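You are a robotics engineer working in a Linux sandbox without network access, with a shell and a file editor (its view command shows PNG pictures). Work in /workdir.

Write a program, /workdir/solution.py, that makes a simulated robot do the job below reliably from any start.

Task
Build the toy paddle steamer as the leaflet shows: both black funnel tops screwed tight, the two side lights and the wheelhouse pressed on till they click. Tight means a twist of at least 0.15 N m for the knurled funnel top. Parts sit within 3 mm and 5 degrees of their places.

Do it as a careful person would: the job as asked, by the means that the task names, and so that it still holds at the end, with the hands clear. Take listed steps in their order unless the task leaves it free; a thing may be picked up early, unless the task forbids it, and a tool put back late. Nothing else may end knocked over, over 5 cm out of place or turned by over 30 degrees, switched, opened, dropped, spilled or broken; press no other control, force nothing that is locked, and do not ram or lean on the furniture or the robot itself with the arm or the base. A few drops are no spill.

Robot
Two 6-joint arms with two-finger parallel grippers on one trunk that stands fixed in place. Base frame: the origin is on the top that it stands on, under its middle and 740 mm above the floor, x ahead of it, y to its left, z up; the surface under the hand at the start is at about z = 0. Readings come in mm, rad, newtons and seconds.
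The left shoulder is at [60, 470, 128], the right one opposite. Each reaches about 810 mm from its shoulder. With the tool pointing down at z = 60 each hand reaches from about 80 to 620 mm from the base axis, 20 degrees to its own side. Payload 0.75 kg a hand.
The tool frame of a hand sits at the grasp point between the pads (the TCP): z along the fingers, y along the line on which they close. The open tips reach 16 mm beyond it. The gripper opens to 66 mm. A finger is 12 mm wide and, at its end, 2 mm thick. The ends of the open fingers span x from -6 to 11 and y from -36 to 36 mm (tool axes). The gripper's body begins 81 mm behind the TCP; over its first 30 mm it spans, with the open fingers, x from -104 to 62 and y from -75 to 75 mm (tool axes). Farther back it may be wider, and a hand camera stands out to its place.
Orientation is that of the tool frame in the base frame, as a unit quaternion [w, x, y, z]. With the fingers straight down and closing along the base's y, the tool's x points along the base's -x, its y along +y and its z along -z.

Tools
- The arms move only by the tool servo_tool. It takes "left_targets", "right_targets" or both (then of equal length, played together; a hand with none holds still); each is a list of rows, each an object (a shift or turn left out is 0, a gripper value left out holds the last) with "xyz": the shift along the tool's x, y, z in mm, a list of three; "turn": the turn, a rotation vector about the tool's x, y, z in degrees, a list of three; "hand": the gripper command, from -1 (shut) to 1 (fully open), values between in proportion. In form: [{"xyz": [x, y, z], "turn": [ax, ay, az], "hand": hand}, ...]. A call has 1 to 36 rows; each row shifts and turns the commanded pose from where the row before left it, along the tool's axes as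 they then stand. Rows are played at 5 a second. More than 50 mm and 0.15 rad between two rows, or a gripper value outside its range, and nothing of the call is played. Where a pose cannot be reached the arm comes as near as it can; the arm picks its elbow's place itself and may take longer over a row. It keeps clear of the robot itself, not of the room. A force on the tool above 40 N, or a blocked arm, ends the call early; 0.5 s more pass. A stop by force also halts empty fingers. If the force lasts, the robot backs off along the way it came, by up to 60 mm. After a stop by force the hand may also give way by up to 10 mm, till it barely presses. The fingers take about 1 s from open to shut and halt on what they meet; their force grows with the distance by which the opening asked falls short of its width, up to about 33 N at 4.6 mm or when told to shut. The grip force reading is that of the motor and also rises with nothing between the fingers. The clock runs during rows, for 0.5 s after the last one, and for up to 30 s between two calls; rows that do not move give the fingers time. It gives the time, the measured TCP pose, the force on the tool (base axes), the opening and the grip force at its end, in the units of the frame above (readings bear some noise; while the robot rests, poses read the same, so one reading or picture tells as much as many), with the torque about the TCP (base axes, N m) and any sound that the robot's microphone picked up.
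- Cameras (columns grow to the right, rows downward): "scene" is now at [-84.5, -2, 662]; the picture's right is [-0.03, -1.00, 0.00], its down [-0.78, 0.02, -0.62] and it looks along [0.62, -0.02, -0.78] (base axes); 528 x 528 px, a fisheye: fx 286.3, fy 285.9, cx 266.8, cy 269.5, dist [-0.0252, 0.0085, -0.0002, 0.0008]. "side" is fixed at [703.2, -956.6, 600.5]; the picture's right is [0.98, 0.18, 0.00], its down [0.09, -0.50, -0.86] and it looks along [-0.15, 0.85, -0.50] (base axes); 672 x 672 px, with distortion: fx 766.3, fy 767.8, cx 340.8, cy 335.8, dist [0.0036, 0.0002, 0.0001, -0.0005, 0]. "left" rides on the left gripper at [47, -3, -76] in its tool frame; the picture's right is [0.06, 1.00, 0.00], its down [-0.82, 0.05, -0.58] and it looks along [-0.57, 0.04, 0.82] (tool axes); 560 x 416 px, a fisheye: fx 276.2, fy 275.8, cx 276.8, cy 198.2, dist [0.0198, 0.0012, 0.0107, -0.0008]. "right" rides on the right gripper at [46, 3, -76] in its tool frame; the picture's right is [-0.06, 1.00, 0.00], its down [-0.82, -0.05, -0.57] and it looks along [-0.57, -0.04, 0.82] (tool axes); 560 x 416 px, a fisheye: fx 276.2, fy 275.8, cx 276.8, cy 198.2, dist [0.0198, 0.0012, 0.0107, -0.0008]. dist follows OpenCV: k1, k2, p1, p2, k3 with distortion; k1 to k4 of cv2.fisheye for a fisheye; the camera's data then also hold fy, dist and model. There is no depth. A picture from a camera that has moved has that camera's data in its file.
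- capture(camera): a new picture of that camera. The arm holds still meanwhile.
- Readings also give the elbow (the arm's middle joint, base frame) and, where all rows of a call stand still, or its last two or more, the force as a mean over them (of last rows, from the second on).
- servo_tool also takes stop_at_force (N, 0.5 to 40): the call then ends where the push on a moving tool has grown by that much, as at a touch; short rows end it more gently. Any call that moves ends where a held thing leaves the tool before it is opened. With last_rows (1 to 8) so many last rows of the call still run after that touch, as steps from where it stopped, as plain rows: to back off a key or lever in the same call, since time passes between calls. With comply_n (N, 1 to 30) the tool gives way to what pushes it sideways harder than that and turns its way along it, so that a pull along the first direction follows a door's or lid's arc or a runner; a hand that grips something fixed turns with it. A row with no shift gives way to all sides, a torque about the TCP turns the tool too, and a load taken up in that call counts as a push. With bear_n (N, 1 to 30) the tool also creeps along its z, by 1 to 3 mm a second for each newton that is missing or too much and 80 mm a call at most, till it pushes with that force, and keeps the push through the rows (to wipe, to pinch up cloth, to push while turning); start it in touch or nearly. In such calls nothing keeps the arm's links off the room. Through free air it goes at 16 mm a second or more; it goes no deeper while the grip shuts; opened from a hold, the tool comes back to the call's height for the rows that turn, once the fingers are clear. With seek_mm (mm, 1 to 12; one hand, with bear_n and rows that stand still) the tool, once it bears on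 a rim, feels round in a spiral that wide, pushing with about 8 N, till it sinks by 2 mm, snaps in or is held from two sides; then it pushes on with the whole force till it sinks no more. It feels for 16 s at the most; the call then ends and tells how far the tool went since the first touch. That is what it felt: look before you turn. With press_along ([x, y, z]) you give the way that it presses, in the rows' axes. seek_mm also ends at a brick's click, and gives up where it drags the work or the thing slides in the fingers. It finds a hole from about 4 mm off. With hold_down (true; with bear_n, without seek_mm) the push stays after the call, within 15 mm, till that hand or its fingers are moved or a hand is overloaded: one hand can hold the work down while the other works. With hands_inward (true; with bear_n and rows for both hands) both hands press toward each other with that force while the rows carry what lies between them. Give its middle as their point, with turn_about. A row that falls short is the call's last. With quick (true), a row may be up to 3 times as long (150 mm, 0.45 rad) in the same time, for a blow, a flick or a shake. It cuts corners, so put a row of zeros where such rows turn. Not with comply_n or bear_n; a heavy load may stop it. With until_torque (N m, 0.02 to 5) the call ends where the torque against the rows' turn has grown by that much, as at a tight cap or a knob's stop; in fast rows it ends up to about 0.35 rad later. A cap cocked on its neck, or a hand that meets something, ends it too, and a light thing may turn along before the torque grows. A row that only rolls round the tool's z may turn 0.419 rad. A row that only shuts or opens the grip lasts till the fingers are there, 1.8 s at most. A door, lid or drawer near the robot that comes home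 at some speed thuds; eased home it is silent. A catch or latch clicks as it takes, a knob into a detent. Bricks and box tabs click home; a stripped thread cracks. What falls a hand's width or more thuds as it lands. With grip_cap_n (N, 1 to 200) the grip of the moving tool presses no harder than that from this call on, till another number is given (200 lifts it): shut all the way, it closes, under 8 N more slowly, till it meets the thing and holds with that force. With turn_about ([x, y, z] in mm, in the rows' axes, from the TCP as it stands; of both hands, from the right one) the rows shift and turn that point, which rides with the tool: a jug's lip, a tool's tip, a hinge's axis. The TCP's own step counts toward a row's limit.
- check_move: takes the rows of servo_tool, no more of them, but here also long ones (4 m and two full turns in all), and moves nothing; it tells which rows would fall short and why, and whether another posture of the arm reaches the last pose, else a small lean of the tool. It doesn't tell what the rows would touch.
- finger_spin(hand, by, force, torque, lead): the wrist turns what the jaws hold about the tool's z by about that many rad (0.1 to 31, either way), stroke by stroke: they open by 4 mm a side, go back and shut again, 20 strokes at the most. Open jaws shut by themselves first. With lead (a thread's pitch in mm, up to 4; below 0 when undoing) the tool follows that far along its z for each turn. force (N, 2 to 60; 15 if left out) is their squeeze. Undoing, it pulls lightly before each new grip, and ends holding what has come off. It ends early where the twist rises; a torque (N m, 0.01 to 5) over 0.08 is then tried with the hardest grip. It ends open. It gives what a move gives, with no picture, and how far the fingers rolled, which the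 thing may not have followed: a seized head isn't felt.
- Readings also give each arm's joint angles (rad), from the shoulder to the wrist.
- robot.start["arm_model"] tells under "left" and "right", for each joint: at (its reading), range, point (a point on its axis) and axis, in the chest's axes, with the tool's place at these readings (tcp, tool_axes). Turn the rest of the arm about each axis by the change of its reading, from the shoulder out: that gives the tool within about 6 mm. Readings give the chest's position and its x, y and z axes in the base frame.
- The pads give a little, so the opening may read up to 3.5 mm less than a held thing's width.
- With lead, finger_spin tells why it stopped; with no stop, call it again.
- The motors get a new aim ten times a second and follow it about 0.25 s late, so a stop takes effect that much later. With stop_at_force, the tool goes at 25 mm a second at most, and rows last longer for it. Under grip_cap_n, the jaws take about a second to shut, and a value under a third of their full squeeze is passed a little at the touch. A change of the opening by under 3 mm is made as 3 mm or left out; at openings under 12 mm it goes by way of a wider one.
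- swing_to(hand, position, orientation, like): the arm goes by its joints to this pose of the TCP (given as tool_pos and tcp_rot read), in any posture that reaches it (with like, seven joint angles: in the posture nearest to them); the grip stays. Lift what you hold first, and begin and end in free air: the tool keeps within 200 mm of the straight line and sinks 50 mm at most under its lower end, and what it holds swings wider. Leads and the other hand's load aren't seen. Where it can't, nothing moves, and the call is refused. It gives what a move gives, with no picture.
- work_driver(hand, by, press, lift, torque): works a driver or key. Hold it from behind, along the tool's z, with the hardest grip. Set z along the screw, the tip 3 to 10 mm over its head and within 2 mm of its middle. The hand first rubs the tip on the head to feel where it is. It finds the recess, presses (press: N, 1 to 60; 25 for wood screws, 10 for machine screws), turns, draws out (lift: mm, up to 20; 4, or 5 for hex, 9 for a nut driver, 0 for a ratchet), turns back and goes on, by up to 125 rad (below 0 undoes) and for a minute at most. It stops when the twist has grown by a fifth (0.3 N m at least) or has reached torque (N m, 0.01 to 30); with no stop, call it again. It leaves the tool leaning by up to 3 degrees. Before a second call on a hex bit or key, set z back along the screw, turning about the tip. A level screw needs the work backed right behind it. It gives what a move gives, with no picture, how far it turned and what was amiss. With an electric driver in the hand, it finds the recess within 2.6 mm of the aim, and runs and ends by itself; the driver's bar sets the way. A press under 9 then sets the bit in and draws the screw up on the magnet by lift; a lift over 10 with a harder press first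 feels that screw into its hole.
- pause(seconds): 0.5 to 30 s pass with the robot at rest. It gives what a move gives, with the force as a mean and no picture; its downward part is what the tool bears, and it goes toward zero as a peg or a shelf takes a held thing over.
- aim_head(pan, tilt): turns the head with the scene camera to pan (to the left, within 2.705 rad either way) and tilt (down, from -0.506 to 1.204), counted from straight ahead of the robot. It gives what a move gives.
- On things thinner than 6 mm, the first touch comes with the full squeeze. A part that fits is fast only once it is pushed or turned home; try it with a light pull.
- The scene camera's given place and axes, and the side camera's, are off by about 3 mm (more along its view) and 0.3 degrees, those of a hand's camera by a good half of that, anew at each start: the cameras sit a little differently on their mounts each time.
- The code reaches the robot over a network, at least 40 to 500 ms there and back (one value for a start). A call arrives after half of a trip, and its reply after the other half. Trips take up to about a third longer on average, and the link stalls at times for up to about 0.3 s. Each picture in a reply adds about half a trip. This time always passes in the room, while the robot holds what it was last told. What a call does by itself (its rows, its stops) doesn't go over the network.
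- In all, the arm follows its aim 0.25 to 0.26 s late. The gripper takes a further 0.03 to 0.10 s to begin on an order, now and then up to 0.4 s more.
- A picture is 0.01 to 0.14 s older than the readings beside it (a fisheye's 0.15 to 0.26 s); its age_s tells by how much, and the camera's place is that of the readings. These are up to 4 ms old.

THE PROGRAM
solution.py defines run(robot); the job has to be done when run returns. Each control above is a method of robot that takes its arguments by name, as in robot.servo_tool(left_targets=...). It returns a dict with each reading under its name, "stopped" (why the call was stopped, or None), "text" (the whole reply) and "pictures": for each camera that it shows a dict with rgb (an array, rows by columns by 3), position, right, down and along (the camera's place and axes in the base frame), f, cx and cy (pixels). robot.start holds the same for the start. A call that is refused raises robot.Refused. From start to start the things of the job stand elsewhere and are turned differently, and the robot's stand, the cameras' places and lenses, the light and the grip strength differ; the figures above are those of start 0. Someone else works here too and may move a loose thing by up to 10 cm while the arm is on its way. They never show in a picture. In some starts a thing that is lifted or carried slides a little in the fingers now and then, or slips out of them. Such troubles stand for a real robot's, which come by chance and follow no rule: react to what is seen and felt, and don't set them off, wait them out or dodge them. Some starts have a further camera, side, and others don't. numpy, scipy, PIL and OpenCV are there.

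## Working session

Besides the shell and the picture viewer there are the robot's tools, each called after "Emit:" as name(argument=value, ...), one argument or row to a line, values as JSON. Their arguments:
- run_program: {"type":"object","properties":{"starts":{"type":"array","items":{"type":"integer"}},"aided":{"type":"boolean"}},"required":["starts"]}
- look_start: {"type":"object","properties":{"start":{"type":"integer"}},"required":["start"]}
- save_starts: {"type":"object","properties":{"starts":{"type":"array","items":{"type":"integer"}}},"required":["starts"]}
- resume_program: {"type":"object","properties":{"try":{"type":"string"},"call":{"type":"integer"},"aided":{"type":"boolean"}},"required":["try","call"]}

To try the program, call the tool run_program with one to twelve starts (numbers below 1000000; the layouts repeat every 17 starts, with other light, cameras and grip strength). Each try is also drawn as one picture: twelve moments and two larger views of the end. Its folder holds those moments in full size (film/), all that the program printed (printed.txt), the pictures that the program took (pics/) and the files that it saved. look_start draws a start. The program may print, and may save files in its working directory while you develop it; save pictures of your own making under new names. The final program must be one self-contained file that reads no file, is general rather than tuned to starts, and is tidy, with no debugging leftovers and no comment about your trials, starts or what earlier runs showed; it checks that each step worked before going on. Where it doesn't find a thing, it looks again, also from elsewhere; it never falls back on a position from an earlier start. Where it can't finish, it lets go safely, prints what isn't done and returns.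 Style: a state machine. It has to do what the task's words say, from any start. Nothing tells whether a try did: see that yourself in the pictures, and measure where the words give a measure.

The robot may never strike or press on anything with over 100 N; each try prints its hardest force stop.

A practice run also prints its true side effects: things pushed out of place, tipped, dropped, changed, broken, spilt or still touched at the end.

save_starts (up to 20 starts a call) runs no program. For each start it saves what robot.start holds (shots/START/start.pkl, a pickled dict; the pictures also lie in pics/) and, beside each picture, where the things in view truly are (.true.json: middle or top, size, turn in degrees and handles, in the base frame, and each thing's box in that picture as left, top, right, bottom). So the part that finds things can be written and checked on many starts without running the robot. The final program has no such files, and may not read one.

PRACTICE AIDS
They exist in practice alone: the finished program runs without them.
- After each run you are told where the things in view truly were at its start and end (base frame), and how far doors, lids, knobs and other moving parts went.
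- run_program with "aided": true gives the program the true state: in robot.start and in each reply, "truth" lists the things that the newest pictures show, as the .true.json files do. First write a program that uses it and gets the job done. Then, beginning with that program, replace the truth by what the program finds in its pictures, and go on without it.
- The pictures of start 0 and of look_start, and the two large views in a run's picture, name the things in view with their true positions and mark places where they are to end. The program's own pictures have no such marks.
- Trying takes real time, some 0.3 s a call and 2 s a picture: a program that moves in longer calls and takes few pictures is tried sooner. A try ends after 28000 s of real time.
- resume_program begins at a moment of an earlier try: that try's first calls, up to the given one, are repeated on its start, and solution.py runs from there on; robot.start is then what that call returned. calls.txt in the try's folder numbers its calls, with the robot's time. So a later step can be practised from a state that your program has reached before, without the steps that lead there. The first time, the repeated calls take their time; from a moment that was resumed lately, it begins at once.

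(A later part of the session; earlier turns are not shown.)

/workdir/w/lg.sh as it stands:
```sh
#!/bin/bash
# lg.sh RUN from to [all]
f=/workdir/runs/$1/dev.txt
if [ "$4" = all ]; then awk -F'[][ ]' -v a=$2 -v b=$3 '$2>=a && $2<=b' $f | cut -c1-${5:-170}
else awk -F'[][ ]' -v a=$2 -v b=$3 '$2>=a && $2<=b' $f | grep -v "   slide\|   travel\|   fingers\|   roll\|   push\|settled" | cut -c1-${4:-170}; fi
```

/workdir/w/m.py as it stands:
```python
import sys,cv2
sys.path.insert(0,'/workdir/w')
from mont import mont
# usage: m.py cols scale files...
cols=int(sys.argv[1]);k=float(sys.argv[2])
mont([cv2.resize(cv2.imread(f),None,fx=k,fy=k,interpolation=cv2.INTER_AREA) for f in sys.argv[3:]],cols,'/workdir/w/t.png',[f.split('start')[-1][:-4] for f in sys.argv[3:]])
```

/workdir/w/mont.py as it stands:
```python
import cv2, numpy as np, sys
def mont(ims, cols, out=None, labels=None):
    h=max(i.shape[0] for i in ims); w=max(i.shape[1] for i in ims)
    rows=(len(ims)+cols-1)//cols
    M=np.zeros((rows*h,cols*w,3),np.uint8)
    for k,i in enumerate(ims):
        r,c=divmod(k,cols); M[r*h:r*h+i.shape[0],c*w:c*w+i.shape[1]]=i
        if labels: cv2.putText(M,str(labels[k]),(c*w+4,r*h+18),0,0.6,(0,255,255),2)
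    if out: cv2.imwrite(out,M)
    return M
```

```bash
cd /workdir/w; R=../runs/032_start67; python m.py 3 0.8 $R/v033.jpg $R/v034.jpg $R/v035.jpg $R/v036.jpg $R/v037.jpg $R/v038.jpg $R/v039.jpg $R/v040.jpg $R/v043.jpg; bash lg.sh 032_start67 128 171 all 170; bash lg.sh 032_start67 394 560 all 170 | grep -v "look v" | head -90
```

```text
[128 251]   look v032 right hull:0.79 cabin:0.72 deck:0.54 paddlew:0.82 boiler:0.64 bigtray:0.70
[128 251] INSERT boiler try 1.0 h 6.0 [ 502.3 -201.7  -37.4]
[129 257]     travel r 23 at [ 509. -207.   98.] q [ 43  72  94  25 160 103] off [ 2.2 -1.   7.9] bias [ 1  0  1  2 -1 -3]
[131 258]   look v033 right hull:0.74 deck:0.62 boiler:0.68 paddlew:0.66 bigtray:0.46
[132 259]     slide r by [ -1.8   1.1 -15. ] off [-0.   1.4  1.1] ang 4 F [3.2 0.7 3.5]
[132 259]     settled 1.5 in 1 off [0.1 1.3 1.1] ang 4
[132 259]     settled 1.5 in 0 off [0.1 1.3 1.7] ang 4
[134 260]   look v034 right hull:0.73 deck:0.63 boiler:0.61 paddlew:0.65 bigtray:0.54
[135 261]     slide r by [ 0.7 -1.2 -3.9] off [0.  0.9 1.3] ang 5 F [13.3  5.6  0.6]
[137 263]     slide r by [ 0.5 -0.2  1.1] off [-0.   0.2 -2.6] ang 3 F [16.2  7.6 -0.6]
[138 264]     slide r by [ 0.  -0.2  2.6] off [-1.1  0.   0.2] ang 8 F [ 3.4  0.3 -4. ]
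[140 265]     slide r by [-0.3 -0.8 -2.4] off [ 2.  -0.7  2.6] ang 5 F [11.9  5.5  0.8]
[141 266]     slide r by [-2.   0.7 -2.6] off [ 0.8 -0.9 -0.4] ang 4 F [ 9.1  3.3 -0.6]
[141 266]     settled 0.5 in 6 off [ 0.7 -0.8 -0.4] ang 4
[142 267]     slide r by [-0.  -0.  -7.1] off [0.2 1.3 4.7] ang 5 F [ 5.7  1.9 11.7] touch
[143 268]     push 5 moved [-1.1  0.7 -0.5] F [ 5.2  3.7 11.8]
[144 272]     rub 0 moved [-0.7 -0.5 -0.5] F [ 7.7  5.3 14.3]
[145 275]     rub 5 moved [-1.5  2.3 -1.5] F [ 3.1  2.9 10.1]
[145 275]   coax from 11.7 True h 9.7 xy [-2.2  2.6]
[146 276]     slide r by [  2.2  -2.6 -11.2] off [-3.   4.5  6.5] ang 8 F [ 6.6  4.8 12.4] touch
[147 277]     push 5 moved [-0.1  0.1 -0.1] F [ 4.1  2.8 12.5]
[148 280]     rub 0 moved [-0.8 -1.3 -0.2] F [ 1.7  2.3 10.8]
[149 284]     rub 5 moved [-0.1  0.4 -0.1] F [-1.1 -0.9 12.3]
[150 287]     rub -5 moved [ 0.3 -0.5 -0.2] F [-7.3 -3.4  9.5]
[151 290]     rub -5 moved [ 0.1  0.1 -0.1] F [-4.8 -1.1  9.6]
[152 293]     rub 5 moved [0.5 0.8 0. ] F [-2.5 -0.2 10. ]
[152 293]   coax from 4.9 False h 4.3 xy [-2.9  4. ]
[152 293]   lower from 12.6 to 0.0 False h 4.3 xy [-2.9  4. ]
[153 294]     slide r by [-0. -0.  6.] off [ 0.6 -0.5  0.6] ang 5 F [-2.8 -1.9 -3.8] touch
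[155 295]   look v035 right hull:0.73 deck:0.60 boiler:0.61 paddlew:0.52
[156 297]     slide r by [ 5.6 -6.   0.3] off [0.7 0.1 0.5] ang 10 F [-19.   -5.4   1.4]
[156 297]     settled 1.5 in 1 off [1.  0.3 0.5] ang 10
[156 297]     settled 1.5 in 0 off [1.  0.3 0.5] ang 10
[158 298]   look v036 right hull:0.74 deck:0.72 boiler:0.64
[159 299]     slide r by [-1.   0.4 -4.3] off [ 1.1 -0.3  4.1] ang 11 F [-9.2 -4.4  5.4]
[160 300]     slide r by [-1.1  0.3 -4.1] off [ 1.3 -0.4  4.3] ang 11 F [-9.8 -3.9  5.9]
[161 301]     slide r by [-1.3  0.4 -4.3] off [ 1.2 -0.3  4.3] ang 10 F [-7.7 -5.1  8.5]
[162 302]     slide r by [-1.2  0.3 -4.3] off [0.7 0.3 3.9] ang 9 F [ 2.4 -1.  12.6]
[163 302]     slide r by [-0.7 -0.3 -3.9] off [-6.1  6.1 -3. ] ang 21 F [-4.1 -0.9  8.6]
[164 303]     slide r by [ 6.1 -6.1  3. ] off [-0.8  0.5 -2.2] ang 10 F [-11.   -1.9  -1.2]
[165 304]     slide r by [ 0.8 -0.5  2.2] off [-0.5  0.9 -2.4] ang 7 F [11.8  5.6  1.1]
[165 304]     settled 0.5 in 6 off [-0.5  0.7 -2.4] ang 7
[166 305]     slide r by [-0.  -0.  -5.1] off [-1.5  0.6  3.1] ang 14 F [-0.5  1.4 10.9] touch
[167 306]     push 5 moved [-0.1  0.  -0.1] F [-7.9  1.4 13.8]
[167 306]   lower from 4.3 to 0.0 True h 2.1 xy [-2.1  1.1]
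[167 306] RELEASE boiler try 1.0 h 2.1 [ 505.5 -202.9  -37.5]
[168 307]     fingers 36.0 -> 36.5
[169 308]     slide r by [ 22.9 -15.   35.7] off [ -9.3   2.4 -22.9] ang 17 F [-20.7  -5.2  -0.3]
[169 308] VERIFY boiler try 1.0 h 0.0 [ 505.5 -202.9  -37.5]
[171 310]   look v037 right hull:0.71 deck:0.73 bigtray:0.60!
[394 723] CHOOSE boiler try 4.0 h -6.7 [ 511.8 -182.4  -31.7]
[395 729]     travel r 22 at [ 477. -457.  133.] q [ -35   32  175   89  142 -214] off [ 1.  -0.2  4.9] bias [ 1 -4  2  3  0 -2]
[398 734]     travel r 8 at [ 364. -434.  174.] q [ -14  -47  234   54   84 -109] off [ 1.1 -0.5  3.2] bias [ 4 -3  3 -2 -2  6]
[401 738]     travel r 6 at [ 430. -453.  186.] q [ -19   -2  181   45  132 -164] off [-2.8  1.4 -1. ] bias [ 3  0 -2 -2  1  3]
[404 743]     travel r 9 at [ 450. -369.  168.] q [ 26 -20 212  -2  57  -6] off [ 0.  -0.2  1.9] bias [ 4  1 -1 -6  0  9]
[407 748]     travel r 14 at [ 327. -498.  123.] q [ -63    4  218   72  152 -244] off [ 0.9 -2.8 -0.7] bias [ 4  3  1 -2  3  5]
[410 752]     travel r 5 at [ 345. -650.  184.] q [ -97    4  187   69  155 -210] off [-1.7  3.6 -3.4] bias [ 3  4 -4 -1  5  7]
[413 760]     travel r 29 at [ 492. -368.  122.] q [ 61  40 166 -97 139 200] off [-1.1  0.8 -0.7] bias [ 2  4 -4 -3  4  7]
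[416 767]     travel r 24 at [ 622. -432.  187.] q [  -8   68   75   41  157 -134] off [ 0.2 -2.  -0.3] bias [ 2  3 -1  0  3  4]
[419 773]     travel r 18 at [ 589. -277.  184.] q [ 52  69  74 -48 158 125] off [-2.   3.7 -3.2] bias [ 1  1 -1 -2  1  5]
[422 779]     travel r 16 at [ 619. -587.  183.] q [ -35   73   67   41  160 -133] off [-1.9 -4.2  1.3] bias [2 3 0 2 0 1]
[426 784]     fix_aim
[426 784]     travel r 7 at [ 662. -323.  125.] q [  -1  104   48   90  155 -156] off [2.7 2.5 1.1] bias [2 3 0 2 0 1]
[429 792]     travel r 31 at [ 464. -241.  148.] q [ 83  36 154 -82 135 179] off [-0.2  2.   1.5] bias [ 2  3  3 -2 -1  2]
[432 799]     travel r 22 at [ 516. -299.  142.] q [  11   25  172   83   97 -161] off [ 0.2 -0.1 -4.8] bias [ 1  1  3  2  1 -2]
[435 803]     travel r 7 at [ 574. -578.  166.] q [ -40   35  143   58  108 -130] off [-4.3 -1.1 -0.5] bias [ 3  3 -2  0  0  3]
[438 808]     travel r 12 at [ 341. -203.  235.] q [ 90 -17 181 -30 110  60] off [-0.2  2.1  1.5] bias [ 4  2  1 -4 -1  6]
[440 810] INSPECT boiler try 5.0 h 12.7 [ 511.5 -182.3  -31.8]
[441 817]     travel r 7 at [ 361. -470.  233.] q [ -1 -19 176  -1 157   0] off [ 0.5 -3.6 -5.3] bias [ 6  0 -2 -2  2  6]
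[442 821]     travel l 15 at [415. -69. 181.] q [-99  54 113   0  67  -1] off [-2.4  1.1 -1.6] bias [ 2  5 -5 -1 -1 -2]
[444 822]   FLIPPED boiler
[444 822]   plan boiler right cost 26.2 lean 42 griptilt 130 w 28.0 at [ 507. -185.   58.] stop (array([ 330., -320.,   14.]), array([-1.,  0.,  0.])) 8.3s
[444 822] TAKE boiler try 5.0 h 26.4 [ 511.5 -182.3  -31.8]
[445 834]     travel l 15 at [362. 475. 238.] q [  1 -19 174   0 159   1] off [2.6 3.  0.9] bias [-2  3 -2  0 -1 -4]
[446 839]     travel r 20 at [ 483. -163.   91.] q [ 90  65 123 -77 139 219] off [-2.3  0.9 -0.5] bias [ 5  1 -4 -4  2  4]
[449 842]     slide r by [ 15.8 -15.4 -19.2] off [-0.2  2.9 -0.1] ang 7 F [ 8.9 11.1 -2.9]
[450 843]     settled 1.5 in 1 off [-0.8 -0.9  0.9] ang 12
[451 844]     slide r by [ 10.3  -6.7 -14.2] off [-1.4  1.4 -0.3] ang 4 F [-1.6 -0.5  3.2]
[452 845]     settled 0.9 in 1 off [ 0.1 -0.3  0.1] ang 7
[453 846]     fingers 0.0 -> 25.8
[454 849]     slide r by [ -0.  -0. 110.] off [ 1.  -1.2 -1.7] ang 7 F [-0.4  0.8 -5.9]
[456 850] SET_DOWN boiler try 5.0 h 135.9 [ 511.6 -182.3  -31.8]
[458 861]     travel r 46 at [ 307. -315.   54.] q [  49   41  178    9  165 -265] off [3.4 1.6 3. ] bias [ 1  2 -1 -3  5 -2]
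[461 864]     slide r by [ -2.9  -2.1 -23.2] off [2.7 0.4 5.6] ang 7 F [ 5.1  2.4 11.6]
[463 865]     fix_aim
[463 865] SETBACK the hand has landed on something
[463 865] RECOVER boiler try 5.0 h 4.0 [ 511.6 -182.3  -31.8]
[464 867]     slide r by [-0. -0. 25.] off [-1.9 -1.1 -5.6] ang 18 F [-1.3 -0.2 -5.6]
[467 875]     travel r 28 at [ 359. -467.  233.] q [  0 -19 177   0 158  -1] off [-1.8 -0.5 -4.5] bias [ 1 -3 -1  0  0  4]
[470 877] SET_DOWN boiler try 6.0 h 221.8 [ 512.8 -182.2  -31.8]
[471 884]     travel r 28 at [ 309. -316.   52.] q [  49   41  179    9  164 -264] off [5.3 1.2 1.5] bias [ 1 -2  3  2  1  1]
[475 887]     fix_aim
[475 887] SETBACK the hand has landed on something
[475 887] RECOVER boiler try 6.0 h 7.8 [ 512.8 -182.2  -31.8]
[476 889]     slide r by [-0. -0. 25.] off [-2.2 -1.2 -1.4] ang 6 F [-1.2 -1.1 -6.5]
[479 897]     travel r 29 at [ 360. -466.  235.] q [  0 -20 176   0 159  -1] off [-2.5  0.7 -3. ] bias [ 0 -2 -4  2  2  3]
[482 899] SET_DOWN boiler try 7.0 h 223.9 [ 513.7 -182.1  -31.7]
[483 906]     travel r 28 at [ 301. -318.   49.] q [  46   16  206   15  126 -282] off [4.9 2.7 4.2] bias [ 0 -1  1  2  0  2]
[487 910]     fix_aim
[487 910] SETBACK the hand has landed on something
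[487 910] RECOVER boiler try 7.0 h 5.0 [ 513.7 -182.1  -31.7]
[488 911]     slide r by [-0. -0. 25.] off [-0.6 -0.8 -2.3] ang 8 F [-0.6 -0.4 -5.8]
[491 919]     travel r 27 at [ 360. -467.  235.] q [  0 -20 177   0 158   0] off [-3.5  0.3 -2.8] bias [ 0 -2 -5  2  2  1]
[494 921] SET_DOWN boiler try 8.0 h 220.4 [ 514.4 -182.   -31.7]
[495 924]     travel r 11 at [ 360. -495.   46.] q [ -18   -7  233   18   77 -115] off [5.3 0.3 5.3] bias [-1  1 -2  3  2 -1]
[499 928]     fix_aim
[499 928] SETBACK the hand has landed on something
[499 928] RECOVER boiler try 8.0 h 6.9 [ 514.5 -182.1  -31.7]
[500 930]     slide r by [-0. -0. 25.] off [-1.4  0.6 -0.7] ang 9 F [-0.1 -1.6 -7. ]
[502 931] SET_DOWN boiler try 9.0 h 32.0 [ 514.5 -182.1  -31.7]
[503 938]     travel r 33 at [ 323. -545.   41.] q [-16  -3 229 -21  96 225] off [-1.6 -0.   0.1] bias [ 0  1 -3  1 -1 -1]
[507 942]     fix_aim
[507 942] SETBACK the hand has landed on something
[507 942] RECOVER boiler try 9.0 h 7.2 [ 514.5 -182.1  -31.7]
[508 944]     slide r by [-0. -0. 25.] off [-0.3 -0.5 -2.3] ang 6 F [-0.4  0.6 -7.3]
[511 949]     travel r 20 at [ 362. -467.  235.] q [  0 -19 176   0 159   0] off [-2.2 -0.5 -2.5] bias [ 0 -2 -8  3  2 -5]
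[514 952] SET_DOWN boiler try 10.0 h 221.3 [ 515.1 -182.1  -31.7]
[515 957]     travel r 22 at [ 331. -544.   46.] q [-16  -3 227 -21  96 224] off [6.4 1.  5.1] bias [-2  0 -3  2  1 -4]
[519 961]     fix_aim
[519 961] SETBACK the hand has landed on something
[519 961] RECOVER boiler try 10.0 h 7.0 [ 515.1 -182.1  -31.7]
[520 963]     slide r by [-0. -0. 25.] off [-0.4  0.9 -1.1] ang 6 F [-0.3  0.2 -6.6]
[523 969]     travel r 20 at [ 365. -468.  236.] q [  0 -19 175   0 159   0] off [-0.2 -1.3 -1.9] bias [-1 -4 -3  1  0 -4]
[526 971] SET_DOWN boiler try 11.0 h 222.1 [ 515.5 -182.   -31.7]
[527 974]     travel r 11 at [ 360. -496.   46.] q [ -18   -8  233   17   77 -115] off [ 5.  -1.1  5.6] bias [-2  0  0  4 -1 -6]
[531 978]     fix_aim
[531 978] SETBACK the hand has landed on something
[531 978] RECOVER boiler try 11.0 h 5.7 [ 515.5 -182.   -31.7]
[532 980]     slide r by [-0. -0. 25.] off [-1.8  0.4 -1.3] ang 9 F [-0.6 -0.1 -6.4]
[534 981] SET_DOWN boiler try 12.0 h 29.8 [ 515.5 -182.   -31.7]
[535 987]     travel r 24 at [ 504. -281.   41.] q [ 44  42 163 -10  91  42] off [-1.3 -0.6  0.7] bias [-2  1 -4  2  1  0]
[538 990]     slide r by [  0.8   0.3 -20.5] off [3.  1.3 7.6] ang 11 F [-1.5 -1.9 10.7]
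[540 991]     fix_aim
[540 991] SETBACK the hand has landed on something
[540 991] RECOVER boiler try 12.0 h 5.4 [ 515.5 -182.   -31.7]
[541 993]     slide r by [-0. -0. 25.] off [-1.7 -0.7 -5.6] ang 13 F [-1.  -0.3 -5.7]
[543 994] SET_DOWN boiler try 13.0 h 18.8 [ 515.5 -182.   -31.7]
[544 996]     travel r 2 at [ 499. -279.   47.] q [ 44  43 158  -8 101  41] off [-1.1  1.1  1. ] bias [-2  3 -2  0 -3  0]
[547 998]     slide r by [  0.9  -1.2 -21. ] off [2.4 0.6 1.9] ang 10 F [0.4 0.1 5.3]
[548 999]     settled 1.5 in 1 off [1.4 0.3 1.8] ang 6
```

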